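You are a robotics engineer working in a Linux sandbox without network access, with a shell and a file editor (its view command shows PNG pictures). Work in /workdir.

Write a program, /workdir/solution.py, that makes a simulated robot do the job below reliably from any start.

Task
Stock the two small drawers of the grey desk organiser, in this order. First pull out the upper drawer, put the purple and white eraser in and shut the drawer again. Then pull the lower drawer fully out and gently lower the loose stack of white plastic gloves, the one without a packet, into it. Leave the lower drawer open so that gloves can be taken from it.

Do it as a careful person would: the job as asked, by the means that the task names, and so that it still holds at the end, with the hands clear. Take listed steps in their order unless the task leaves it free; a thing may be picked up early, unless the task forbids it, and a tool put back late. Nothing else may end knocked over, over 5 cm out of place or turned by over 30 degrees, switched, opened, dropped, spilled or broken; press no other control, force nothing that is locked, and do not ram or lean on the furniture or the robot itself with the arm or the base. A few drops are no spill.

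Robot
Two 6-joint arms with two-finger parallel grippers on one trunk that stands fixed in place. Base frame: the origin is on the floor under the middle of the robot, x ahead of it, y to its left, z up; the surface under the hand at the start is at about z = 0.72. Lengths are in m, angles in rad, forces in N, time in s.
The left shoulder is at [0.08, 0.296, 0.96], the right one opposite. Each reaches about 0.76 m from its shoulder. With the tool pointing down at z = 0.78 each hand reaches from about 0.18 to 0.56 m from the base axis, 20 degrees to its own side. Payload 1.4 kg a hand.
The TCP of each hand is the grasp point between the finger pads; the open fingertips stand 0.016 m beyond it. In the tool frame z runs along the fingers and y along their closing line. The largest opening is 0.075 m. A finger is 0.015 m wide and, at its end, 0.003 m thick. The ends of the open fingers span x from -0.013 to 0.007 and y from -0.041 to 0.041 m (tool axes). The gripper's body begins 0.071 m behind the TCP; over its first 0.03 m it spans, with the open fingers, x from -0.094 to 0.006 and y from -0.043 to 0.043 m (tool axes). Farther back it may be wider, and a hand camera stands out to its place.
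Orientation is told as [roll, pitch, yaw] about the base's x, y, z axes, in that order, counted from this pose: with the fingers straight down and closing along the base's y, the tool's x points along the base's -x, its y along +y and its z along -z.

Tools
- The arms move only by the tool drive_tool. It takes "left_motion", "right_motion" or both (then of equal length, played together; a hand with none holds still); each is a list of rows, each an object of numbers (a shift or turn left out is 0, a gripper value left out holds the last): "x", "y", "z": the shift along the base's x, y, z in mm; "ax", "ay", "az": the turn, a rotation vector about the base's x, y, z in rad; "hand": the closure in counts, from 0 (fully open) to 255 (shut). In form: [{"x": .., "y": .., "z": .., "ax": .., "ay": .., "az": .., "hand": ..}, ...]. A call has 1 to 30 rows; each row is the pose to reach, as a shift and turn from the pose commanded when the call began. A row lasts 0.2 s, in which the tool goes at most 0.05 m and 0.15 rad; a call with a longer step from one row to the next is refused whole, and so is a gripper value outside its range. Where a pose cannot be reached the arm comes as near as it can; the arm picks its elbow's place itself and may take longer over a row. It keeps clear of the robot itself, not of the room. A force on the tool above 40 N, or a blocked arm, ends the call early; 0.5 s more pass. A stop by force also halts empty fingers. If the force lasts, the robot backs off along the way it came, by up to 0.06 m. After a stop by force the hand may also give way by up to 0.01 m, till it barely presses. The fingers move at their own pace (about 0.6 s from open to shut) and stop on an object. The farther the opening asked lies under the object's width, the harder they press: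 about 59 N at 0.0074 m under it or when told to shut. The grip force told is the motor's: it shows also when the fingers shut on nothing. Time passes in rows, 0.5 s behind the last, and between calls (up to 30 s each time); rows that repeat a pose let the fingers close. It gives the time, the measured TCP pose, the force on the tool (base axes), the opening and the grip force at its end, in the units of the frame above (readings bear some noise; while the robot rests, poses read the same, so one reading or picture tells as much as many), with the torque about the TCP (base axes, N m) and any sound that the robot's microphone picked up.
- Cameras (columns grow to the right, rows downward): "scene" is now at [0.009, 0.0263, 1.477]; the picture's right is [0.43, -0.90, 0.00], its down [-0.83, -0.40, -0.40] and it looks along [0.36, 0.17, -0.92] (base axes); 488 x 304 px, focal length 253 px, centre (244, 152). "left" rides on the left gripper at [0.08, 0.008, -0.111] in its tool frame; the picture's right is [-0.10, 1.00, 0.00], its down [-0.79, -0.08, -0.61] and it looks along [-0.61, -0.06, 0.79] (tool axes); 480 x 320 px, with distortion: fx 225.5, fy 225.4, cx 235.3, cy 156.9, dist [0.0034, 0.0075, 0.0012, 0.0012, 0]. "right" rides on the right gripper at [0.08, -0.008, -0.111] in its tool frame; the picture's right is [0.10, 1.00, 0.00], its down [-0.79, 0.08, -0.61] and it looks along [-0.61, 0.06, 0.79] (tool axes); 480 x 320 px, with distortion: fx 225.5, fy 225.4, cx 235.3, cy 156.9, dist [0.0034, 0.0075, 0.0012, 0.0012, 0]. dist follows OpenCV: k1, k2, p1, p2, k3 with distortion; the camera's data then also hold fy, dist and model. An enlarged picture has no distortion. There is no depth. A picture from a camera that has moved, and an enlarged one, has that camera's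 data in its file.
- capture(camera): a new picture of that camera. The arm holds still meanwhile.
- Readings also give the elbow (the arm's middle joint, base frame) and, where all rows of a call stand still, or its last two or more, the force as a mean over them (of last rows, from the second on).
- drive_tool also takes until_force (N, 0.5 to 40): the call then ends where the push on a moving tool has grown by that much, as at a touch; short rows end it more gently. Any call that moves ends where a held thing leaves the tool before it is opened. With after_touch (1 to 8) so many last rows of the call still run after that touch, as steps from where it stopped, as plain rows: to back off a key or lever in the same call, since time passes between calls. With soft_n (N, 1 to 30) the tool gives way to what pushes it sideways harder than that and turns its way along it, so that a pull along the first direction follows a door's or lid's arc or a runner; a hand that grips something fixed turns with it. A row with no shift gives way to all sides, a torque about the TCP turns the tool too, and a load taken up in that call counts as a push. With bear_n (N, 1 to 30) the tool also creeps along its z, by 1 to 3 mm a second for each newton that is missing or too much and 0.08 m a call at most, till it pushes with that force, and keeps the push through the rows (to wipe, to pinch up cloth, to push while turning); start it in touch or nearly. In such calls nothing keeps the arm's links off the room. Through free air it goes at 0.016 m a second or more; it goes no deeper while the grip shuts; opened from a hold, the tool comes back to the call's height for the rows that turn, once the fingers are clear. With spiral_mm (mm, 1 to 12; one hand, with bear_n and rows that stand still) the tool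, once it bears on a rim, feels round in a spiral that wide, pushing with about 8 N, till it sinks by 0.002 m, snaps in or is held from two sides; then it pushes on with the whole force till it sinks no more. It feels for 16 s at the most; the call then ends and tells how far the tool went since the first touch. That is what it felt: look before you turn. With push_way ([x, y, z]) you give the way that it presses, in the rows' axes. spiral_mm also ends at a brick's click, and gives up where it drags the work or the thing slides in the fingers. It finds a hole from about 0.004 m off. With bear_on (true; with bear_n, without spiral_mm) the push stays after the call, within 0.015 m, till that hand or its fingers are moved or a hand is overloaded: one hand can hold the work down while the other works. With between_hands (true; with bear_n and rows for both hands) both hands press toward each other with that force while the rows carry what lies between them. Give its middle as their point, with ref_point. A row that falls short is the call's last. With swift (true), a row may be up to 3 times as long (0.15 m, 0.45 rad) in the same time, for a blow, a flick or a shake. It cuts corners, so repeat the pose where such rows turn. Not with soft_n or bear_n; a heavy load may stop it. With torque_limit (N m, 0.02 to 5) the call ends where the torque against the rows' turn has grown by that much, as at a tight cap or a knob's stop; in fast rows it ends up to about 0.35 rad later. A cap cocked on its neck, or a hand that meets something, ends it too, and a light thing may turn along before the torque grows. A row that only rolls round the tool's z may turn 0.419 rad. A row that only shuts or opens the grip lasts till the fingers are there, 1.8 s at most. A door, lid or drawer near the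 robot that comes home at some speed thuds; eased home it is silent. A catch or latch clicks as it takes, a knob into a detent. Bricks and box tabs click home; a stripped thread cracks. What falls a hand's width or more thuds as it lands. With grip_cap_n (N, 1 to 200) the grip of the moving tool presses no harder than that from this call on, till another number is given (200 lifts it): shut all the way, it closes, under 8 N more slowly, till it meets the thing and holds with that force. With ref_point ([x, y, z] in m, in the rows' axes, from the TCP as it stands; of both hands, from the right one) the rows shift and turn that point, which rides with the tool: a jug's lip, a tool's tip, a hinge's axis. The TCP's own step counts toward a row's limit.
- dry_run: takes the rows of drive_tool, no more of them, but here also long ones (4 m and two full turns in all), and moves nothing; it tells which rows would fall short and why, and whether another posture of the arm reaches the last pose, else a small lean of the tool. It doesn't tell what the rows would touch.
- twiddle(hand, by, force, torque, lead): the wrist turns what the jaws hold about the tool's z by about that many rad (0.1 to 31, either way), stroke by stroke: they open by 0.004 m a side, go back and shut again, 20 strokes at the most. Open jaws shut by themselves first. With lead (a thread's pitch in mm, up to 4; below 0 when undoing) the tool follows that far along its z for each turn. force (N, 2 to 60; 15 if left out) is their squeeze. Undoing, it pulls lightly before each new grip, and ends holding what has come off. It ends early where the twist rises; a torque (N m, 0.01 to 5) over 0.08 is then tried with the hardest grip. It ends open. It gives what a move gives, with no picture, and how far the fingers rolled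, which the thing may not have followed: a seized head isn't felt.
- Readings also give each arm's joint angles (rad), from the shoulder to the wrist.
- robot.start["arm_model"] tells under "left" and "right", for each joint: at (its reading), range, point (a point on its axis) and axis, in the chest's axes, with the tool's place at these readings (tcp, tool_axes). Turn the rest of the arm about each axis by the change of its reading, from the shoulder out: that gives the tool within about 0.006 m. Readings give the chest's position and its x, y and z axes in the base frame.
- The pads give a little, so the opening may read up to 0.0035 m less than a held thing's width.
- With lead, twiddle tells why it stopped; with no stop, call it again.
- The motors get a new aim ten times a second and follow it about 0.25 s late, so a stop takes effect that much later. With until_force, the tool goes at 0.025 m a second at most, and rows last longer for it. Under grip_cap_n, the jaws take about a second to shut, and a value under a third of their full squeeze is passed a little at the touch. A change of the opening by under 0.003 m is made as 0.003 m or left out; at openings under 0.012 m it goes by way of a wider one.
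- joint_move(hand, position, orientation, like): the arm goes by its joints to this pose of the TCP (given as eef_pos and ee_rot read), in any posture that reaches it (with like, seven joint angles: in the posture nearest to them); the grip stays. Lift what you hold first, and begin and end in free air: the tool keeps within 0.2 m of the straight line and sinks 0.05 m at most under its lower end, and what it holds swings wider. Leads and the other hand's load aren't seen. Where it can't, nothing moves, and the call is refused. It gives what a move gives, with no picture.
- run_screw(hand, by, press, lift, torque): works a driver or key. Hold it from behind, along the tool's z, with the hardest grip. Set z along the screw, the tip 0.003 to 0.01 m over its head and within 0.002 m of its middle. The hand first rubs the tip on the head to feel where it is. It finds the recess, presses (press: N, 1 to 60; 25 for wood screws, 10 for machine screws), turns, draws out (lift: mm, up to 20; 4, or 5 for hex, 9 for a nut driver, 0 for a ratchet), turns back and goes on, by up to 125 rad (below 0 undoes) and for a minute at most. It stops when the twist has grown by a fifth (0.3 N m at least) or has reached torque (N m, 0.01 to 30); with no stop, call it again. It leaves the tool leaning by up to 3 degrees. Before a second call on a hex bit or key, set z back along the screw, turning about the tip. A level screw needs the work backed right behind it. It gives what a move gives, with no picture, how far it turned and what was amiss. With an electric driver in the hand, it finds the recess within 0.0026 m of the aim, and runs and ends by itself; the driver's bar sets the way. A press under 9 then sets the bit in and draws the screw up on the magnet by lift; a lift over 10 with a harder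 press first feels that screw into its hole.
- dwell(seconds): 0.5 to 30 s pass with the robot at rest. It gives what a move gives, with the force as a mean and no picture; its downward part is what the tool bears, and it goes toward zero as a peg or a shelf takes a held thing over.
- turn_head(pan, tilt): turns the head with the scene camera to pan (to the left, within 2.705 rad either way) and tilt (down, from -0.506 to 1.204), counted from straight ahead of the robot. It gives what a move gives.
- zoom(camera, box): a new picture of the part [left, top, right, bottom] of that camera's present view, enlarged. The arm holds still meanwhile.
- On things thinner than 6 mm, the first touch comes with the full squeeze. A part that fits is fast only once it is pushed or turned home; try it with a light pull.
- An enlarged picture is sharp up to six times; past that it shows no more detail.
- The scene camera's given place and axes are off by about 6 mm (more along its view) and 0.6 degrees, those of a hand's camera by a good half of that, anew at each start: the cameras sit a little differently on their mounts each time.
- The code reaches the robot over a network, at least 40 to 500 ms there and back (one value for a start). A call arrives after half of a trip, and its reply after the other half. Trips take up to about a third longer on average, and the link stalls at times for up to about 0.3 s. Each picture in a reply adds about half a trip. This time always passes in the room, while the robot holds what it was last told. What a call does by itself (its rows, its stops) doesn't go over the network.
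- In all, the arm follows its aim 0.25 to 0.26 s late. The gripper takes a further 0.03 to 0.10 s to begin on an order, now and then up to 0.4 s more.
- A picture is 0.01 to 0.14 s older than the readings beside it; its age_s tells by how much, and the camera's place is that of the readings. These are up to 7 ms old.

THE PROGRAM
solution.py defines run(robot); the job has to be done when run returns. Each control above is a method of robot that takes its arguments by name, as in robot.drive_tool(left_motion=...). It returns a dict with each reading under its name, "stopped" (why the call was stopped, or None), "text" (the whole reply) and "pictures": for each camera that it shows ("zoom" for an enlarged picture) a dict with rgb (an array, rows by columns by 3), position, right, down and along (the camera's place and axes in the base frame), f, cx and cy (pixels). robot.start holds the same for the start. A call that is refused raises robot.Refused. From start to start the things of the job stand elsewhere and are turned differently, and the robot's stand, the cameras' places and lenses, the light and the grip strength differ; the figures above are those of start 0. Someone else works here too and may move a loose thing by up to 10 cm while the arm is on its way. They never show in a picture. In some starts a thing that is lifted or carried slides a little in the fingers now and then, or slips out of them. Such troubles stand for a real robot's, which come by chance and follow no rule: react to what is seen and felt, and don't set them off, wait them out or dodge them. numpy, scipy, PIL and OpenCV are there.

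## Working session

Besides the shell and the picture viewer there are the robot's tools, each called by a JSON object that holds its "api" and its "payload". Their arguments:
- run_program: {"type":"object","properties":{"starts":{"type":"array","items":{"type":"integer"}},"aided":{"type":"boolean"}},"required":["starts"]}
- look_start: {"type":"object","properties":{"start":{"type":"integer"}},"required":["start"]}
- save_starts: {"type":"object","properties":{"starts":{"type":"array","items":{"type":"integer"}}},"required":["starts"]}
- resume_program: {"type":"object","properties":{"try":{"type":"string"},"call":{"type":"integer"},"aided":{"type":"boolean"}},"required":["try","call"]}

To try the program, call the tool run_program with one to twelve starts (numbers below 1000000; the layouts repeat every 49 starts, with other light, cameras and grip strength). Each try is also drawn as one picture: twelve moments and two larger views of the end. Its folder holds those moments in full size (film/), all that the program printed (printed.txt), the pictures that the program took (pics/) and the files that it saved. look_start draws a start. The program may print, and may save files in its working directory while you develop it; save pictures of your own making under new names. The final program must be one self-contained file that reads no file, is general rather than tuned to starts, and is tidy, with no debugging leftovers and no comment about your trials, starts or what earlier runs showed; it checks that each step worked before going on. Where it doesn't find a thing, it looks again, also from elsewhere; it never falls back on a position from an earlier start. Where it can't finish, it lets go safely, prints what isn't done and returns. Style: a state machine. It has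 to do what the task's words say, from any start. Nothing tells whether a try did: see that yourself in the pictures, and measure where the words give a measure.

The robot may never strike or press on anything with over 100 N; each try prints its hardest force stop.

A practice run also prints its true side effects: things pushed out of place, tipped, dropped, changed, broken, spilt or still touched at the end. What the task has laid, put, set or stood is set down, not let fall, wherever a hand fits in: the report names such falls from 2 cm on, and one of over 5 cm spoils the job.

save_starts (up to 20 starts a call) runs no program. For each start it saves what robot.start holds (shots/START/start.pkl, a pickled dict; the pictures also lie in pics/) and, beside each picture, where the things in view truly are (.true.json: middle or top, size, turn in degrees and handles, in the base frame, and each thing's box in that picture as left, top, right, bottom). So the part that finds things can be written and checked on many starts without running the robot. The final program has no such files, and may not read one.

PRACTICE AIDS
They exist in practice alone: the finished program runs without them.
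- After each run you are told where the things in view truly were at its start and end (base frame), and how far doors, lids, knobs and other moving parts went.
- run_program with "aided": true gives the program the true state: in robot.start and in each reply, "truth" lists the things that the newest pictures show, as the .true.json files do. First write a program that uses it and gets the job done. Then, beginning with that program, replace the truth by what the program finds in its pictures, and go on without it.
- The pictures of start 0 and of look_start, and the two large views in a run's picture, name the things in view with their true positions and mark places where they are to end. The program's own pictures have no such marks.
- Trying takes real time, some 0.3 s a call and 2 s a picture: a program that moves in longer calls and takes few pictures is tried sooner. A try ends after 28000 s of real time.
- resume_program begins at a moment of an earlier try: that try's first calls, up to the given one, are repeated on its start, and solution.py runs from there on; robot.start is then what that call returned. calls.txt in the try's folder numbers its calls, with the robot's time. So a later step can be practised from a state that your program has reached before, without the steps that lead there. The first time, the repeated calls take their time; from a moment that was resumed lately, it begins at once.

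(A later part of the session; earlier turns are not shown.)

```bash
cd /workdir && ls src dev runs | head -80 && wc -l src/*.py && cat src/a_geom.py src/b_models.py
```

```text
dev:
an1.py
an2.py
an3.py
an4.py
an5.py
build.sh
cal1.py
cal2.py
dat.py
e1.py
e2.py
e3.py
kin.py
lib0.py
main.py
mods.py
mont.py
multi.py
rec.py
show.py
t1.py
t2.py
t3.py
t4.py
t5.py
tab.py
vis.py
x1.py
x2.py
x3.py
x4.py
xl.py

runs:
002_start1
005_start0
006_start0
007_start0
008_start0
008_start11
008_start12
008_start15
008_start4
008_start9
009_start0
010_start0
011_start0
012_start0
012_start1
012_start2
012_start4
013_start0
013_start1
013_start14
013_start15
013_start2
013_start28
013_start3
013_start33
014_start0
014_start11
014_start28
014_start9

src:
a_geom.py
b_models.py
c_vision.py
d_find.py
e_arm.py
f_plan.py
g_job.py
   77 src/a_geom.py
  111 src/b_models.py
  239 src/c_vision.py
  143 src/d_find.py
  202 src/e_arm.py
  126 src/f_plan.py
  475 src/g_job.py
 1373 total
"""Stocks the two small drawers of the desk organiser with the left hand.

The job runs as a state machine (class Job). The arm's readings are some millimetres and degrees
off, so the hand is steered by pictures: models of the organiser, the eraser and the fingers are
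drawn and aligned with what the cameras show. Lengths are in metres, angles in radians.
"""
from collections import Counter, namedtuple
from contextlib import contextmanager
from dataclasses import dataclass, replace
from enum import Enum
from functools import lru_cache
from itertools import product

import cv2
import numpy as np
from scipy.optimize import least_squares
from scipy.spatial.transform import Rotation

# ---------------------------------------------------------------------------------------------
# Poses (4 x 4 matrices)
# ---------------------------------------------------------------------------------------------

MM = 0.001
DEG = np.pi / 180
X, Y, Z = np.eye(3)
TOOL_DOWN = np.diag([-1.0, 1.0, -1.0])


def rot(vector):
    return Rotation.from_rotvec(vector).as_matrix()


def rotvec(matrix):
    return Rotation.from_matrix(matrix).as_rotvec()


def pose(position=(0, 0, 0), axes=None):
    result = np.eye(4)
    result[:3, 3] = position
    if axes is not None:
        result[:3, :3] = axes
    return result


def inverse(frame):
    return pose(-frame[:3, :3].T @ frame[:3, 3], frame[:3, :3].T)


def apply(frame, points):
    return np.asarray(points, float) @ frame[:3, :3].T + frame[:3, 3]


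def shifted(frame, shift):
    return pose(frame[:3, 3] + shift, frame[:3, :3])


def between(start, end):
    """The shift and the turn (a rotation vector) that lead from one pose to another."""
    return np.r_[end[:3, 3] - start[:3, 3], rotvec(end[:3, :3] @ start[:3, :3].T)]


def moved(frame, change):
    return pose(frame[:3, 3] + change[:3], rot(change[3:]) @ frame[:3, :3])


def heading(frame):
    return np.arctan2(frame[1, 0], frame[0, 0])


def flat_pose(x, y, z, yaw):
    return pose((x, y, z), rot(Z * yaw))


def norm(vector):
    return float(np.linalg.norm(vector))


# ---------------------------------------------------------------------------------------------
# Shapes of the organiser and of the hand
#
# The organiser's frame has its origin on the table, at the front of the drawers and in their
# middle; x runs into the organiser and z up. Boxes are (x0, x1, y0, y1, z0, z1, tone), in mm.
# ---------------------------------------------------------------------------------------------

Face = namedtuple("Face", "corners normal shade part")
TABLE, BEYOND, HAND, BODY, UPPER, LOWER = range(6)

TABLE_Z = 0.72
STROKE = 145 * MM
DRAWER_RISE = {LOWER: 0.0, UPPER: 50.7 * MM}
DRAWER_FACE_X = -1 * MM
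DRAWER_INNER_Y = 46 * MM
DRAWER_FLOOR_Z = 8 * MM
DRAWER_RIM_Z = 50.6 * MM
LIP_X, LIP_Z = -7 * MM, 49.1 * MM

BODY_BOXES = [
    (0, 184, 52.2, 55, 0, 112.3, 1.0),              # walls of the drawer column
    (0, 184, -54.6, -51.8, 0, 112.3, 1.0),
    (181.2, 184, -231, 55, 0, 112.3, 1.0),          # back wall
    (0.4, 3.2, -51.8, 52.2, 103.3, 112.3, 1.0),     # rail, roof, shelf and base of the column
    (3.2, 181.2, -51.8, 52.2, 103.3, 105.8, 1.0),
    (3.5, 181.2, -51.8, 52.2, 53.2, 55.8, 0.5),
    (0.4, 181.2, -51.8, 52.2, 0, 5.4, 0.8),
    (4, 181.2, -51.8, 52.2, 5.4, 103.3, 0.3),       # the dark inside
    (0.7, 3.3, -228.2, -54.6, 0, 43.5, 1.0),        # walls and floor of the open bins
    (61.5, 63.7, -228.2, -54.6, 0, 49.3, 1.0),
    (116.5, 118.7, -228.2, -54.6, 0, 77.7, 1.0),
    (3.3, 181.2, -228.2, -54.6, 0, 5.4, 0.4),
]
BIN_END_WALL = [(0, 0), (184, 0), (184, 112.3), (10, 43.5), (0, 43.5)]
DRAWER_BOXES = [
    (-7, -0.9, -48.9, 48.9, 47.8, 50.6, 1.2),       # lip
    (-0.9, 1.4, -48.2, 48.2, 6.1, 50.6, 1.0),       # front, sides and floor
    (1.4, 175, -48.2, -46, 6.1, 50.6, 1.0),
    (1.4, 175, 46, 48.2, 6.1, 50.6, 1.0),
    (1.4, 175, -46, 46, 6.1, 8, 0.7),
]

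# Sections of a finger in the tool frame, in mm: z, x0, x1 and y0, y1 beyond half the opening.
FINGER_SECTIONS = [(16, -7.5, 5.4, -0.1, 2.5), (-10.4, -34.4, 4.9, 1.0, 7.6),
                   (-35, -66, 4, 0.7, 18.6), (-50, -94, 4, 0.7, 28), (-71, -94, 4, 0.7, 28)]
TIP = np.array([-1.0, 0.0, 16.0]) * MM
MAX_OPENING = 75 * MM


def loft(first, second, part, tone):
    """The faces of the convex solid that joins two polygons."""
    first, second = np.array(first, float) * MM, np.array(second, float) * MM
    middle = (first.mean(0) + second.mean(0)) / 2
    sides = [np.array([first[i - 1], first[i], second[i], second[i - 1]]) for i in range(len(first))]
    faces = []
    for corners in [first, second] + sides:
        normal = np.cross(corners, np.roll(corners, -1, 0)).sum(0)
        normal /= norm(normal)
        if normal @ (corners.mean(0) - middle) < 0:
            corners, normal = corners[::-1], -normal
        light = 1.0 if part == HAND else 0.72 + 0.28 * normal[2] + 0.1 * abs(normal[0])
        faces.append(Face(corners, normal, tone * light, part))
    return faces


def rectangle(x0, x1, y0, y1, z):
    return [(x0, y0, z), (x1, y0, z), (x1, y1, z), (x0, y1, z)]


def box_faces(boxes, part):
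    return [face for *plan, z0, z1, tone in boxes
            for face in loft(rectangle(*plan, z0), rectangle(*plan, z1), part, tone)]


def placed(faces, frame):
    return [face._replace(corners=apply(frame, face.corners), normal=frame[:3, :3] @ face.normal)
            for face in faces]


BODY_FACES = box_faces(BODY_BOXES, BODY) + loft(
    [(x, -231, z) for x, z in BIN_END_WALL], [(x, -228.2, z) for x, z in BIN_END_WALL], BODY, 1.0)
DRAWER_FACES = {drawer: box_faces(DRAWER_BOXES, drawer) for drawer in (UPPER, LOWER)}


def drawer_frame(drawer, out):
    return pose((-out, 0, DRAWER_RISE[drawer]))


def organiser_faces(outs):
    """The organiser with each drawer drawn out by outs[drawer]."""
    return BODY_FACES + [face for drawer, out in outs.items()
                         for face in placed(DRAWER_FACES[drawer], drawer_frame(drawer, out))]


def finger_faces(opening, margin=0.0):
    half, faces = opening / 2 / MM, []
    for side in (1, -1):
        rings = [rectangle(x0 - margin, x1 + margin, side * (half + y0 - margin),
                           side * (half + y1 + margin), z + margin)
                 for z, x0, x1, y0, y1 in FINGER_SECTIONS]
        for first, second in zip(rings, rings[1:]):
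            faces += loft(first, second, HAND, 0.17)
    return faces


def hand_faces(opening):
    """What the hand hides from its own camera."""
    half = max(47, opening / 2 / MM + 30)
    return finger_faces(opening, 1.0) + box_faces([(-94, 8, -half, half, -100, -62, 0.17)], HAND)
```

```bash
cd /workdir && cat src/c_vision.py src/d_find.py
```

```text
# ---------------------------------------------------------------------------------------------
# Drawing the shapes and aligning them with pictures
# ---------------------------------------------------------------------------------------------

@dataclass
class View:
    """A picture without distortion; the axes of its pose are right, down and along the view."""
    rgb: np.ndarray
    pose: np.ndarray
    f: float
    cx: float
    cy: float

    @classmethod
    def of(cls, picture):
        axes = np.array([picture["right"], picture["down"], picture["along"]]).T
        return cls(picture["rgb"], pose(picture["position"], rot(rotvec(axes))),
                   picture["f"], picture["cx"], picture["cy"])

    def at(self, camera):
        return replace(self, pose=camera)

    def scaled(self, factor):
        rgb = cv2.resize(self.rgb, None, fx=factor, fy=factor, interpolation=cv2.INTER_AREA)
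        return View(rgb, self.pose, self.f * factor, self.cx * factor, self.cy * factor)

    def project(self, points):
        local = apply(inverse(self.pose), points)
        return local[..., :2] / np.maximum(local[..., 2:], MM) * self.f + (self.cx, self.cy)

    def rays(self, pixels):
        plane = (np.asarray(pixels, float) - (self.cx, self.cy)) / self.f
        return np.concatenate([plane, np.ones_like(plane[..., :1])], -1) @ self.pose[:3, :3].T

    def at_height(self, pixels, z):
        """Where the pixels' rays meet the level z."""
        rays = self.rays(pixels)
        return self.pose[:3, 3] + rays * (z - self.pose[2, 3]) / np.minimum(rays[..., 2:], -0.02)

    def shows(self, pixels):
        return ((pixels >= 0) & (pixels < self.rgb.shape[1::-1])).all(-1)

    def box_round(self, points):
        """The smallest part of the picture, of its own shape, that takes in the points."""
        size = np.array(self.rgb.shape[1::-1])
        pixels = np.clip(self.project(points), 0, size)
        half = size / 2 * np.clip((np.ptp(pixels, axis=0) / size).max(), 1 / 6, 1)
        middle = np.clip((pixels.min(0) + pixels.max(0)) / 2, half, size - half)
        return [int(value) for value in np.r_[middle - half, middle + half]]


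Drawing = namedtuple("Drawing", "shade nearness part")
Fit = namedtuple("Fit", "camera outs score")


def draw(faces, view, fine=2, table=True):
    """Draws faces as the view would show them: brightness, inverse depth and part, by pixel."""
    height, width = view.rgb.shape[:2]
    u = (((np.arange(width * fine) + 0.5) / fine - view.cx) / view.f).astype(np.float32)
    v = (((np.arange(height * fine) + 0.5) / fine - view.cy) / view.f).astype(np.float32)
    axes, origin = view.pose[:3, :3], view.pose[:3, 3]

    def ramp(normal, a, b):
        normal = normal.astype(np.float32)
        return normal[0] * a[None, :] + (normal[1] * b + normal[2])[:, None]

    nearness = np.zeros((len(v), len(u)), np.float32)
    part = np.full(nearness.shape, BEYOND, np.uint8)
    shade = np.full(nearness.shape, 0.3 if table else 0.8, np.float32)
    if table:
        nearness = np.maximum(ramp(-axes[2] / origin[2], u, v), 0)
        part[(nearness > 0) & (ramp(axes[0], u, v) < nearness * (0.2 - origin[0]))] = TABLE
    for face in faces:
        distance = face.normal @ (face.corners[0] - origin)
        if distance > -1e-6:
            continue
        corners = (face.corners - origin) @ axes
        columns, rows = slice(None), slice(None)
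        if corners[:, 2].min() > 5 * MM:
            plane = corners[:, :2] / corners[:, 2:]
            columns = slice(*np.searchsorted(u, [plane[:, 0].min(), plane[:, 0].max()]))
            rows = slice(*np.searchsorted(v, [plane[:, 1].min(), plane[:, 1].max()]))
        a, b = u[columns], v[rows]
        near = ramp(face.normal @ axes / distance, a, b)
        inside = near > nearness[rows, columns]
        for side in np.cross(corners, np.roll(corners, -1, 0)).astype(np.float32):
            inside &= (side[0] * a)[None, :] <= -(side[1] * b + side[2])[:, None]
        np.copyto(nearness[rows, columns], near, where=inside)
        shade[rows, columns][inside] = face.shade
        part[rows, columns][inside] = face.part
    return Drawing(cv2.resize(shade, (width, height), interpolation=cv2.INTER_AREA),
                   nearness[::fine, ::fine].copy(), part[::fine, ::fine].copy())


def blur(image, sigma):
    return cv2.GaussianBlur(image, (0, 0), sigma)


def grown(image, radius):
    kernel = cv2.getStructuringElement(cv2.MORPH_ELLIPSE, (2 * radius + 1, 2 * radius + 1))
    if image.dtype == bool:
        return cv2.dilate(image.astype(np.uint8), kernel) > 0
    return cv2.dilate(image, kernel)


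def slope(image):
    return np.stack([cv2.Sobel(image, -1, 1, 0, ksize=1), cv2.Sobel(image, -1, 0, 1, ksize=1)], -1) / 2


def edge_field(level, sigma):
    """Brightness gradients, evened out so that faint and strong edges count alike."""
    gradient = slope(blur(level, sigma)) * (2.5 * sigma)
    return gradient / np.sqrt(blur((gradient ** 2).sum(2), 2 * sigma) + 0.03 ** 2)[..., None]


def seen_edges(view, sigma):
    grey = view.rgb.astype(np.float32).mean(2)
    return edge_field(np.log(grey + 0.15 * np.percentile(grey, 90) + 3), sigma)


def drawn_edges(drawing, sigma):
    return edge_field(np.log(drawing.shade + 0.12), sigma)


class Comparison:
    """How the edges of a drawing lie to those of a picture, and how they move with the camera."""

    def __init__(self, view, seen, drawing, sigma, hidden):
        drawn, radius = drawn_edges(drawing, sigma), int(2 * sigma + 1)
        power = (drawn ** 2).sum(2)
        agreement = blur((drawn * seen).sum(2), 2 * sigma) / np.sqrt(
            (blur(power, 2 * sigma) + 0.02) * (blur((seen ** 2).sum(2), 2 * sigma) + 0.02))
        used = ~grown(hidden, radius + 1) & (blur(power, sigma) > 0.15)
        used[:radius] = used[-radius:] = used[:, :radius] = used[:, -radius:] = False
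        self.pixels = rows, columns = np.nonzero(used)
        a, b = (columns + 0.5 - view.cx) / view.f, (rows + 0.5 - view.cy) / view.f
        near, zero = grown(drawing.nearness, radius)[self.pixels], np.zeros(len(a))
        flow = view.f * np.stack([np.stack([-near, zero, a * near, a * b, -1 - a * a, b], 1),
                                  np.stack([zero, -near, b * near, 1 + b * b, -a * b, -a], 1)], 1)
        self.jacobian = -slope((drawn + seen) / 2)[self.pixels] @ flow
        self.residual = (seen - drawn)[self.pixels]
        self.agreement = agreement[self.pixels]
        self.weight = np.clip(self.agreement, 0, 1) ** 2 / (4 * sigma ** 2)
        self.score = float(self.agreement.sum() / max(len(a), 200))
        self.near, self.radius = near, radius

    def owned_by(self, part, drawing):
        """Which of the used pixels lie at an edge of that part."""
        own = np.where(drawing.part == part, drawing.nearness, 0)
        return grown(own, self.radius)[self.pixels] >= self.near

    def step(self, jacobian, offset, spread):
        """The change that fits best, for unknowns that are offset from a guess of that spread."""
        weighted = (jacobian * self.weight[:, None, None]).reshape(-1, len(spread)).T
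        prior = np.asarray(spread, float) ** -2
        return 1.3 * np.linalg.solve(weighted @ jacobian.reshape(-1, len(spread)) + np.diag(prior),
                                     weighted @ self.residual.ravel() - prior * offset)


def stepped(camera, step):
    return camera @ pose(step[:3], rot(step[3:6]))


def offset_from(guess, camera):
    return between(np.eye(4), inverse(guess) @ camera)


# Scale of the picture, blur in pixels and number of steps, from rough to fine.
ROUGH_TO_FINE = ((0.25, 1.5, 6), (0.5, 1.5, 5), (1, 1.5, 4), (1, 0.9, 4))


def align_organiser(view, outs, hand=(), loose=(), levels=ROUGH_TO_FINE, spread=(0.01, 0.04)):
    """Refines the view's pose in the organiser's frame, and how far the loose drawers are out.

    hand holds the faces, in the camera's frame, that travel with the camera and hide the view.
    """
    camera, outs = view.pose, dict(outs)
    spreads = [spread[0]] * 3 + [spread[1]] * 3 + [0.02] * len(loose)
    for factor, sigma, count in levels:
        small = view.scaled(factor)
        seen = seen_edges(small, sigma)
        for _ in range(count):
            drawing = draw(organiser_faces(outs) + placed(hand, camera), small.at(camera))
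            match = Comparison(small, seen, drawing, np.hypot(sigma, 0.6 * factor),
                               np.isin(drawing.part, (HAND, BEYOND)))
            slide = match.jacobian[..., :3] @ camera[0, :3]
            slides = [slide * match.owned_by(drawer, drawing)[:, None] for drawer in loose]
            step = match.step(np.dstack([match.jacobian] + slides),
                              np.r_[offset_from(view.pose, camera), np.zeros(len(loose))], spreads)
            camera = stepped(camera, step)
            for drawer, change in zip(loose, step[6:]):
                outs[drawer] = float(np.clip(outs[drawer] + change, -3 * MM, STROKE + 5 * MM))
            if np.abs(np.r_[step[:3], step[3:6] * 0.15, step[6:]]).max() < 0.04 * MM / factor:
                break
    return Fit(camera, outs, match.score)


def aim_at_organiser(view, outs, hand=(), reach=0.14, rolls=(-4 * DEG, 0, 4 * DEG)):
    """Turns the view's pose, by up to reach, so that the organiser lies roughly where it is seen."""
    distance = norm(view.pose[:3, 3] - (0.05, -0.05, 0.05))
    small = view.scaled(min(1.0, max(90, 330 * distance) / view.f))
    margin = int(reach * small.f)
    covered = grown(draw(placed(hand, view.pose), small, 1).part == HAND, 2)
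    seen = seen_edges(small, 1.2) * ~covered[..., None]
    seen = cv2.copyMakeBorder(seen, margin, margin, margin, margin, cv2.BORDER_CONSTANT)
    best = (-np.inf, view.pose)
    for roll in rolls:
        camera = view.pose @ pose(axes=rot(Z * roll))
        drawing = draw(organiser_faces(outs), small.at(camera))
        rows, columns = np.nonzero(drawing.part >= BODY)
        if len(rows) < 50:
            continue
        drawn = drawn_edges(drawing, 1.2) * ~grown(drawing.part == BEYOND, 2)[..., None]
        _, peak, _, (x, y) = cv2.minMaxLoc(cv2.matchTemplate(seen, drawn, cv2.TM_CCORR))
        peak /= (drawn ** 2).sum() + 50
        if peak > best[0]:
            drawn_ray = np.array([columns.mean() - small.cx, rows.mean() - small.cy, small.f])
            seen_ray = drawn_ray + (x - margin, y - margin, 0)
            turn = np.cross(seen_ray, drawn_ray) / norm(seen_ray) / norm(drawn_ray)
            best = (peak, camera @ pose(axes=rot(turn)))
    return best


def align_fingers(view, opening):
    """Refines the pose of a hand's camera in the tool frame by the outline of the fingers."""
    faces, camera = finger_faces(opening), view.pose
    for factor, sigma, count in ((0.125, 2, 6), (0.25, 2, 6), (0.5, 2, 6), (1, 2, 5), (1, 1.2, 5)):
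        small = view.scaled(factor)
        seen = seen_edges(small, sigma)
        for _ in range(count):
            drawing = draw(faces, small.at(camera), table=False)
            hidden = np.zeros(drawing.part.shape, bool)
            hidden[max(0, int(small.at(camera).project(-35 * MM * Z)[1])):] = True
            match = Comparison(small, seen, drawing, np.hypot(sigma, 0.6 * factor), hidden)
            camera = stepped(camera, match.step(match.jacobian, offset_from(view.pose, camera),
                                                [0.005, 0.005, 0.01, 0.001, 0.001, 0.002]))
    return Fit(camera, {}, match.score)


# ---------------------------------------------------------------------------------------------
# Finding the things
# ---------------------------------------------------------------------------------------------

ERASER_LENGTH = 62 * MM
ERASER_SECTIONS = [(22 * MM, 12 * MM), (12 * MM, 22 * MM)]    # lying flat, lying on an edge
SLEEVE_LENGTH = 41 * MM
SLEEVE_OFFSET = 9 * MM          # from the middle of the sleeve to that of the eraser

# An eraser's pose is at the middle of its foot. lift is how much higher the camera is than thought.
Eraser = namedtuple("Eraser", "pose width height lift misfit")
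# Of a white thing on the table: cut is the hidden share of its outline, printed the coloured share.
Sheet = namedtuple("Sheet", "centre yaw area points cut printed")


def find_organiser(view, outs):
    """Searches the table before the robot for the organiser; gives its pose and the fit's score."""
    def settled(seed, camera):
        found = view.pose @ inverse(camera)
        middle = np.array([0.09, -0.09, 0.05])
        x, y, _ = view.at_height(view.project(apply(found, middle)), seed[2, 3] + middle[2])
        return flat_pose(x, y, seed[2, 3], heading(found)) @ pose(middle * (-1, -1, 0))

    def aimed(seed, reach, rolls=(0,)):
        peak, camera = aim_at_organiser(view.at(inverse(seed) @ view.pose), outs, (), reach, rolls)
        return peak, settled(seed, camera)

    seeds = [aimed(flat_pose(x, y, TABLE_Z, yaw * DEG), 0.2)
             for x in (0.5, 0.68) for y in (0.05, 0.3) for yaw in (-30, -15, 0, 15, 30)]
    best = (None, 0.0)
    for _, seed in sorted(seeds, key=lambda item: -item[0])[:4]:
        seed = aimed(seed, 0.04, (-5 * DEG, 0, 5 * DEG))[1]
        fit = align_organiser(view.at(inverse(seed) @ view.pose), outs, spread=(0.05, 0.05))
        if fit.score > best[1]:
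            best = (settled(seed, fit.camera), fit.score)
        if fit.score > 0.55:
            break
    return best


def true_colours(view):
    """Red, green and blue without the camera's colour cast; most of the room is grey."""
    rgb = blur(view.rgb.astype(np.float32), 0.6) + 1
    cast = np.median((rgb / rgb.mean(2, keepdims=True)).reshape(-1, 3), axis=0)
    return np.moveaxis(rgb / cast, 2, 0)


def patches(mask, least):
    count, labels, stats, _ = cv2.connectedComponentsWithStats(mask.astype(np.uint8))
    return [labels == label for label in range(1, count) if stats[label, cv2.CC_STAT_AREA] >= least]


def pixels_of(patch):
    return np.argwhere(patch)[:, ::-1] + 0.5


def sleeve_corners(frame, width, height, camera):
    """The corners of those purple faces of the eraser that face the camera."""
    side = apply(inverse(frame), camera)[1]
    section = [(-width / 2, height), (width / 2, height)]
    if abs(side) > width / 2:
        section.append((np.sign(side) * width / 2, 0))
    return apply(frame, [(x, y, z) for x in (-SLEEVE_LENGTH / 2, SLEEVE_LENGTH / 2) for y, z in section])


def fit_eraser(view, patch, floor, doubt):
    """Lays the sleeve's outline on a purple patch; doubt is how unsure the camera's height is."""
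    angles = np.arange(32) * np.pi / 16
    ways = np.array([np.cos(angles), np.sin(angles)])
    pixels, camera = pixels_of(patch), view.pose[:3, 3]
    outline = (pixels @ ways).max(0) + 0.3
    plan = view.at_height(pixels, floor + 10 * MM)[:, :2]
    axis = np.linalg.eigh(np.cov(plan.T))[1][:, 1]
    scale = norm(camera - (*plan.mean(0), floor)) / view.f
    noise = 0.4 * MM + 0.5 * scale

    def misfits(guess, width, height):
        x, y, lift, yaw = guess
        corners = sleeve_corners(flat_pose(x, y, floor - lift, yaw), width, height, camera)
        gaps = ((view.project(corners) @ ways).max(0) - outline) * scale
        return np.r_[gaps / noise / 2, lift / doubt]

    fits = [(least_squares(misfits, [*plan.mean(0), 0, np.arctan2(axis[1], axis[0]) + turn], args=section,
                           x_scale=[MM, MM, MM, 0.03], max_nfev=25), section)
            for section in ERASER_SECTIONS for turn in (0, np.pi / 2)]
    fit, (width, height) = min(fits, key=lambda item: item[0].cost + (item[1][0] < item[1][1]))
    x, y, lift, yaw = fit.x

    def brightness(end):
        spot = apply(flat_pose(x, y, floor - lift, yaw), (end * (SLEEVE_LENGTH / 2 + SLEEVE_OFFSET), 0, height))
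        return cv2.getRectSubPix(view.rgb, (3, 3), tuple(map(float, view.project(spot) - 0.5))).mean()

    frame = flat_pose(x, y, floor, yaw) @ pose(X * SLEEVE_OFFSET * max((1, -1), key=brightness))
    return Eraser(frame, width, height, lift, float(np.sqrt(np.mean(fit.fun ** 2)) * 2))


def find_erasers(view, floor, doubt):
    """The purple patches that fit the eraser, if it lies at that height; the best come first."""
    red, green, blue = true_colours(view)
    level = green + 0.08 * np.percentile(green, 98) + 3
    purple = (blue - green > 0.15 * level) & (red - green > 0.04 * level)
    core = (blue - green > 0.28 * level) & (red - green > 0.12 * level) & (blue - green < 4 * (red - green))
    found = []
    for patch in patches(grown(purple, 2), 40):
        patch &= purple
        if (patch & core).sum() < max(8, 0.25 * patch.sum()):
            continue
        patch &= blue - green > 0.4 * np.percentile((blue - green)[patch], 70)
        middle = view.at_height(pixels_of(patch).mean(0), floor)
        area = patch.sum() * (norm(middle - view.pose[:3, 3]) / view.f) ** 2
        if 200 * MM ** 2 < area < 2500 * MM ** 2:
            found.append(fit_eraser(view, patch, floor, doubt))
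    return sorted(found, key=lambda eraser: eraser.misfit)


def white_on(view, table):
    """Where something white is seen in the part of the view that should show the table."""
    _, green, blue = true_colours(view)
    dark = np.percentile(green[table], 20) if table.any() else 0
    bright = green > max(1.6 * dark, dark + 0.35 * (np.percentile(green, 99) - dark))
    return grown(~grown(~(table & bright & (blur(blue - 0.92 * green, 1.5) > 0)), 1), 1)


def find_sheets(view, table, least):
    """The white things of at least that area, as they would lie if flat on the table."""
    _, green, blue = true_colours(view)
    hidden = ~table
    hidden[[0, -1]] = hidden[:, [0, -1]] = True
    found = []
    for patch in patches(white_on(view, table), 30):
        points = view.at_height(pixels_of(patch), TABLE_Z + 4 * MM)
        areas = apply(inverse(view.pose), points)[:, 2] ** 3 / view.f ** 2 / (view.pose[2, 3] - TABLE_Z)
        if areas.sum() < least:
            continue
        tint = (blue[patch] - green[patch]) / green[patch]
        yaw = cv2.minAreaRect((points[:, :2] / MM).astype(np.float32))[2] * DEG
        outline = patch & grown(~patch | hidden, 1)
        found.append(Sheet(np.average(points, 0, areas), (yaw + np.pi / 4) % (np.pi / 2) - np.pi / 4,
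                           float(areas.sum()), points, np.mean(grown(hidden, 2)[outline]),
                           np.mean(tint > np.median(tint) + 0.08)))
    return found
```

```bash
cd /workdir && cat src/e_arm.py src/f_plan.py
```

```text
# ---------------------------------------------------------------------------------------------
# The arm
# ---------------------------------------------------------------------------------------------

class Chain:
    """The kinematics of an arm's six turning joints."""

    def __init__(self, model, chest):
        self.joints = [i for i, (low, high) in enumerate(model["range"]) if high > low]
        self.home = np.array(model["at"])[self.joints]
        self.low, self.high = np.array(model["range"])[self.joints].T
        self.low[2] = 0.45      # short of the straight elbow
        self.points = apply(chest, model["point"])[self.joints]
        axes = np.array(model["axis"])[self.joints] @ chest[:3, :3].T
        self.axes = axes / np.linalg.norm(axes, axis=1, keepdims=True)
        self.crosses = [np.cross(np.eye(3), axis) for axis in self.axes]
        self.tool = chest @ pose(model["tcp"], rot(rotvec(np.array(model["tool_axes"]).T)))

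    def unfold(self, angles):
        """The tool's pose, and a point on each joint's axis and that axis."""
        frame, points, axes = np.eye(4), [], []
        for angle, point, axis, cross in zip(angles - self.home, self.points, self.axes, self.crosses):
            points.append(apply(frame, point))
            axes.append(frame[:3, :3] @ axis)
            turn = np.eye(3) + np.sin(angle) * cross + (1 - np.cos(angle)) * cross @ cross
            frame = frame @ pose(point - turn @ point, turn)
        return frame @ self.tool, np.array(points), np.array(axes)

    def forward(self, angles):
        return self.unfold(angles)[0]

    def jacobian(self, angles):
        tool, points, axes = self.unfold(angles)
        return tool, np.vstack([np.cross(axes, tool[:3, 3] - points).T, axes.T])

    def solve(self, target, seed, bend=0.0, margin=0.02):
        """The joint readings that come nearest to the target, and by how much they miss it."""
        angles, weights = np.array(seed, float), np.array([1, 1, 1, 0.15, 0.15, 0.15])
        for _ in range(40):
            tool, jacobian = self.jacobian(angles + bend)
            error, jacobian = between(tool, target) * weights, jacobian * weights[:, None]
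            if norm(error) < 2e-5:
                break
            step = np.linalg.solve(jacobian.T @ jacobian + (1e-6 + 0.3 * error @ error) * np.eye(6),
                                   jacobian.T @ error)
            angles = np.clip(angles + step / max(1, norm(step) / 0.5), self.low + margin, self.high - margin)
        return angles, norm(error)


def read_pose(reading, side):
    turn = Rotation.from_euler("xyz", reading[side + "_ee_rot"]).as_matrix()
    return pose(reading[side + "_eef_pos"], turn @ TOOL_DOWN)


class Trouble(Exception):
    """A step did not go as it should."""


class Arm:
    """Moves a hand to true poses, in spite of the play and the bending of its joints."""

    PLAY = np.array([4, 10, 7.5, 7, 6, 6]) * 1e-3
    STIFFNESS = np.array([80, 80, 80, 10, 10, 10])      # N m a rad

    def __init__(self, robot, side):
        start = robot.start
        self.robot, self.side = robot, side
        self.chain = Chain(start["arm_model"][side], pose(start["chest position"]))
        self.bend = np.zeros(6)     # true joint angles less the read ones
        self.lead = np.zeros(6)     # commanded joint angles less the read ones
        self.note(start)
        self.lens = View.of(start["pictures"][side])
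        self.mount = inverse(read_pose(start, side)) @ self.lens.pose
        self.eye = self.mount       # the camera in the tool frame: as told, and as measured

    def note(self, reading):
        self.opening = reading[self.side + "_width"]
        seed = np.array(reading[self.side + "_joint angles"])[self.chain.joints]
        self.angles = self.chain.solve(read_pose(reading, self.side), seed, margin=-1)[0]

    @property
    def tool(self):
        return self.chain.forward(self.angles + self.bend)

    @property
    def tip(self):
        return apply(self.tool, TIP)

    def correct(self, tool):
        """Takes it as known that the tool is truly at this pose."""
        self.bend = self.chain.solve(tool, self.angles + self.bend, margin=-1)[0] - self.angles

    def distance_to(self, tool):
        return norm(apply(tool, TIP) - self.tip)

    def posture(self, tool, margin=0.02):
        x, y, _ = tool[:3, 3] - self.chain.points[0]
        return self.chain.solve(tool, [np.arctan2(y, x), 0.8, 1.5, 0.7, 1.57, 0], self.bend, margin)

    def reaches(self, *tools, margin=0.09):
        return all(self.posture(tool, margin)[1] < 0.3 * MM for tool in tools)

    def hides(self, view):
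        """The part of a view from afar that the arm may cover."""
        joints = [*self.chain.unfold(self.angles)[1], self.tip]
        mask = np.zeros(view.rgb.shape[:2], np.uint8)
        for point in np.concatenate([np.linspace(*link, 12) for link in zip(joints, joints[1:])]):
            depth = apply(inverse(view.pose), point)[2]
            if depth > 0.1:
                cv2.circle(mask, tuple(map(int, view.project(point))), int(0.05 * view.f / depth), 1, -1)
        return mask > 0

    def look(self, box=None):
        """A picture from the hand's camera, with the camera's true pose as far as it is known."""
        box = box or (0, 0, *self.lens.rgb.shape[1::-1])
        view = View.of(self.robot.zoom(camera=self.side, box=list(box))["pictures"]["zoom"])
        angles = self.chain.solve(view.pose @ inverse(self.mount), self.angles, margin=-1)[0]
        self.lead = np.clip(self.lead + self.angles - angles, -self.PLAY, self.PLAY)
        self.angles = angles
        return view.at(self.tool @ self.eye)

    def box_round(self, points):
        return self.lens.at(self.tool @ self.eye).box_round(points)

    def send(self, changes, opening=None, **options):
        """One call of the drive."""
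        rows = [dict(zip(("x", "y", "z", "ax", "ay", "az"), map(float, np.r_[change[:3] / MM, change[3:]])))
                for change in changes]
        if opening is not None:
            rows[0]["hand"] = int(round(255 * np.clip(1 - opening / MAX_OPENING, 0, 1)))
        reading = self.robot.drive_tool(**{self.side + "_motion": rows}, **options)
        self.note(reading)
        if reading["stopped"]:
            raise Trouble(f"the hand was stopped: {reading['stopped']}")

    def release(self, opening):
        self.send([np.zeros(6)] * 2, opening)

    def grip(self, force):
        self.send([np.zeros(6)] * 2, 0.0, grip_cap_n=force)
        return self.opening

    def touch_down(self):
        """Lowers the fingertips until they bear lightly on what is under them."""
        for _ in range(3):
            before = self.tip
            self.send([np.zeros(6)] * 8, bear_n=2, push_way=[0, 0, -1])
            self.lead = -self.PLAY * np.sign(self.chain.jacobian(self.angles)[1][2])
            if before[2] - self.tip[2] < 20 * MM:
                return
        raise Trouble("the fingertips found no table")

    @contextmanager
    def pressing(self, force):
        """Presses straight down: each joint is driven ahead by as much as that makes it yield."""
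        tool, jacobian = self.chain.jacobian(self.angles)
        change = between(tool, self.chain.forward(self.angles - force * jacobian[2] / self.STIFFNESS))
        shares = np.linspace(0.25, 1, 4)[:, None]
        self.send(shares * change)
        yield
        self.send(shares * -change)

    def follow(self, targets, opening=None):
        """Leads the tool through the poses, a row for each, with each joint driven past its play."""
        postures = [self.angles]
        for target in targets:
            wanted = self.chain.solve(target, postures[-1], self.bend)[0]
            change = between(self.chain.forward(postures[-1]), self.chain.forward(wanted))
            count = int(max(norm(change[:3]) / 0.035, norm(change[3:]) / 0.085)) + 1
            postures += list(np.linspace(postures[-1], wanted, count + 1)[1:])
        for first in range(1, len(postures), 30):
            angles, lead, changes = self.angles, self.lead, []
            origin = self.chain.forward(angles + lead)
            for wanted in postures[first:first + 30]:
                angles, lead = wanted, np.clip(lead + 6 * (wanted - angles), -self.PLAY, self.PLAY)
                changes.append(between(origin, self.chain.forward(angles + lead)))
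            self.send(changes, opening)
            self.lead = np.clip(angles + lead - self.angles, -self.PLAY, self.PLAY)
            if np.abs(angles - self.angles).max() > 0.15:
                raise Trouble("the arm fell short")

    def line(self, start, end, step):
        """Poses on a straight line; the tool turns the way its joints allow, and eases in."""
        first, last = self.posture(start)[0], self.posture(end)[0]
        change = between(start, end)
        count = int(max(norm(change[:3]) / step, norm(last - first) / 0.1, norm(change[3:]) / 0.08)) + 1
        shares = np.r_[np.arange(1, count), count - 0.4, count - 0.1, count] / count
        if norm(change[3:]) < 0.3:
            return [moved(start, change * share) for share in shares]
        return [pose(start[:3, 3] + change[:3] * share,
                     self.chain.forward(first + (last - first) * share + self.bend)[:3, :3])
                for share in shares]

    def go(self, *targets, step=30 * MM, opening=None):
        """Moves straight from pose to pose, by that step a row."""
        corners = [self.tool, *targets]
        self.follow([row for leg in zip(corners, corners[1:]) for row in self.line(*leg, step)], opening)

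    def shift(self, shift, step=30 * MM):
        self.go(shifted(self.tool, shift), step=step)


# ---------------------------------------------------------------------------------------------
# Choosing poses for the hand
# ---------------------------------------------------------------------------------------------

# The hand behind its fingers: rail, motor and camera. The room: column, bins and wall.
HAND_BOXES = [(-94, 6, -47, 47, -100, -71, 0), (-85, -15, -35, 35, -240, -100, 0),
              (-15, 104, -12, 28, -140, -100, 0)]
SOLID_BOXES = [(-7, 184, -55, 55, 0, 112.3), (0, 62, -231, -55, 0, 65),
               (62, 184, -231, -55, 0, 112.3), (260, 400, -700, 700, 0, 900)]

# How the eraser is taken: tilt leans the hand along it, offset is from its middle to the tips.
Grasp = namedtuple("Grasp", "tool opening tilt offset")


@lru_cache(maxsize=None)
def hand_points(opening):
    """Points all over the hand, in the tool frame."""
    points = []
    for face in finger_faces(opening) + box_faces(HAND_BOXES, HAND):
        a, b, c, d = face.corners
        count = int(max(norm(b - a), norm(c - d)) / (9 * MM)) + 2
        for start, end in zip(np.linspace(a, b, count), np.linspace(d, c, count)):
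            points.extend(np.linspace(start, end, int(norm(end - start) / (9 * MM)) + 2))
    return np.array(points)


def lowest(tool, opening):
    return apply(tool, hand_points(round(opening, 3)))[:, 2].min()


def tip_at(point, axes):
    return pose(point - axes @ TIP, axes)


def from_above(yaw=0.0, tilt=0.0, lean=0.0):
    """Fingers down, tilted away from their camera's side and leaning across their opening."""
    return rot(Z * yaw) @ rot(X * lean) @ rot(-Y * tilt) @ TOOL_DOWN


def from_the_front(yaw, pitch):
    """Fingers ahead and pitched down, one above the other."""
    return rot(Z * yaw) @ rot(Y * (pitch - 90 * DEG)) @ rot(-Z * 90 * DEG) @ TOOL_DOWN


def standing(point, axes, opening):
    """The tool over the point, with its lowest fingertip at the point's height."""
    tool = tip_at(point, axes)
    return shifted(tool, Z * (point[2] - lowest(tool, opening)))


def cheapest_first(costs, limit=np.inf):
    """The ways to choose one key from each of the dicts, by the sum of their costs."""
    ways = [(sum(cost[key] for cost, key in zip(costs, keys)), keys) for keys in product(*costs)]
    return [keys for total, keys in sorted(ways) if total <= limit]


class Planner:
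    """Finds poses that the arm reaches and that keep the hand off the organiser."""

    def __init__(self, arm, organiser, outs):
        self.arm, self.organiser, self.outs = arm, organiser, outs
        walls = [np.array(box[:6]) + np.repeat(drawer_frame(drawer, out)[:3, 3] / MM, 2)
                 for drawer, out in outs.items() for box in DRAWER_BOXES[:-1]]
        boxes = np.array(SOLID_BOXES + walls) * MM
        self.low, self.high = boxes[:, 0::2], boxes[:, 1::2]

    def gap(self, points):
        points = apply(inverse(self.organiser), points)[:, None]
        beyond = np.maximum(np.maximum(self.low - points, points - self.high), 0)
        return float(np.sqrt((beyond ** 2).sum(-1).min()))

    def clear(self, tools, opening, margin):
        return all(self.gap(apply(tool, hand_points(round(opening, 3)))) > margin for tool in tools)

    def allows(self, tool, opening, margin):
        """Whether the hand can come down to this pose from above."""
        body = apply(tool, hand_points(0.0)[hand_points(0.0)[:, 2] < -60 * MM])
        way = [shifted(tool, Z * height * MM) for height in (0, 20, 40, 60, 80, 100)]
        return (body[:, 2].min() > TABLE_Z + 18 * MM and self.clear(way[:1], opening, margin)
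                and self.arm.reaches(way[0], way[3]) and self.clear(way[1:], opening, margin))

    def grasp(self, eraser, margin, limit=np.inf):
        """The plainest way to take the eraser across its width, or None."""
        x, y, _ = eraser.pose[:3, 3] - self.arm.chain.points[0]
        yaw = np.arctan2(y, x)
        yaw += (heading(eraser.pose) - yaw + np.pi / 2) % np.pi - np.pi / 2
        for flip, tilt, lean, skew, offset in cheapest_first([
                {0: 0, 180: 1}, {12: 0, 22: 2, 0: 3, 30: 6, -12: 8, 38: 14},
                {0: 0, 8: 7, -8: 7, 16: 20, -16: 20}, {0: 0, 20: 16, -20: 16}, {0: 0, 14: 9, -14: 9}], limit):
            opening = eraser.width + (16 if lean else 22) * MM
            along = rot(Z * (yaw + flip * DEG)) @ X
            axes = from_above(yaw + (flip + skew) * DEG, tilt * DEG, lean * DEG)
            tool = standing(eraser.pose[:3, 3] + along * offset * MM, axes, opening)
            if self.allows(tool, opening, margin):
                return Grasp(tool, opening, tilt * DEG, offset * MM)
        return None

    def set_down(self, eraser, grasp, spots, margin):
        """The tool's pose that rests the held eraser on one of the spots, the first if it can."""
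        held = inverse(standing(X * grasp.offset, from_above(tilt=grasp.tilt), eraser.width))
        corners = apply(held, list(product((-ERASER_LENGTH / 2, 0, ERASER_LENGTH / 2),
                                           (-eraser.width / 2, eraser.width / 2), (0, eraser.height))))
        opening = eraser.width + 12 * MM
        for spot, turn, more in cheapest_first([
                {index: index for index in range(len(spots))}, {0: 0, -15: 3, 15: 4},
                {0: 0, 8: 5, -8: 5, 16: 12, -16: 12, 24: 20}]):
            axes = from_above(heading(self.organiser) + turn * DEG, grasp.tilt + more * DEG)
            tool = pose(spots[spot] - axes @ corners.mean(0), axes)
            foot = min(apply(tool, corners)[:, 2].min(), lowest(tool, opening))
            tool = shifted(tool, Z * (spots[spot][2] - foot))
            if self.gap(apply(tool, corners)) > margin and self.allows(tool, opening, margin):
                return tool
        return None

    def pinch(self, point, yaw, openings, margin):
        """The plainest pose and opening to gather cloth at or near the point, or None."""
        for tilt, turn, opening, x, y in cheapest_first([
                {22: 0, 12: 2, 28: 2, 34: 6, 40: 14}, {0: 0, -15: 4, 15: 5, -30: 12, 30: 13},
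                {opening: 10 * index for index, opening in enumerate(openings)},
                {0: 0, -15: 11, 15: 11}, {0: 0, -15: 9, 15: 9}]):
            tool = standing(point + np.array([x, y, 0]) * MM, from_above(yaw + turn * DEG, tilt * DEG), opening)
            if self.allows(tool, opening, margin):
                return tool, opening
        return None
```

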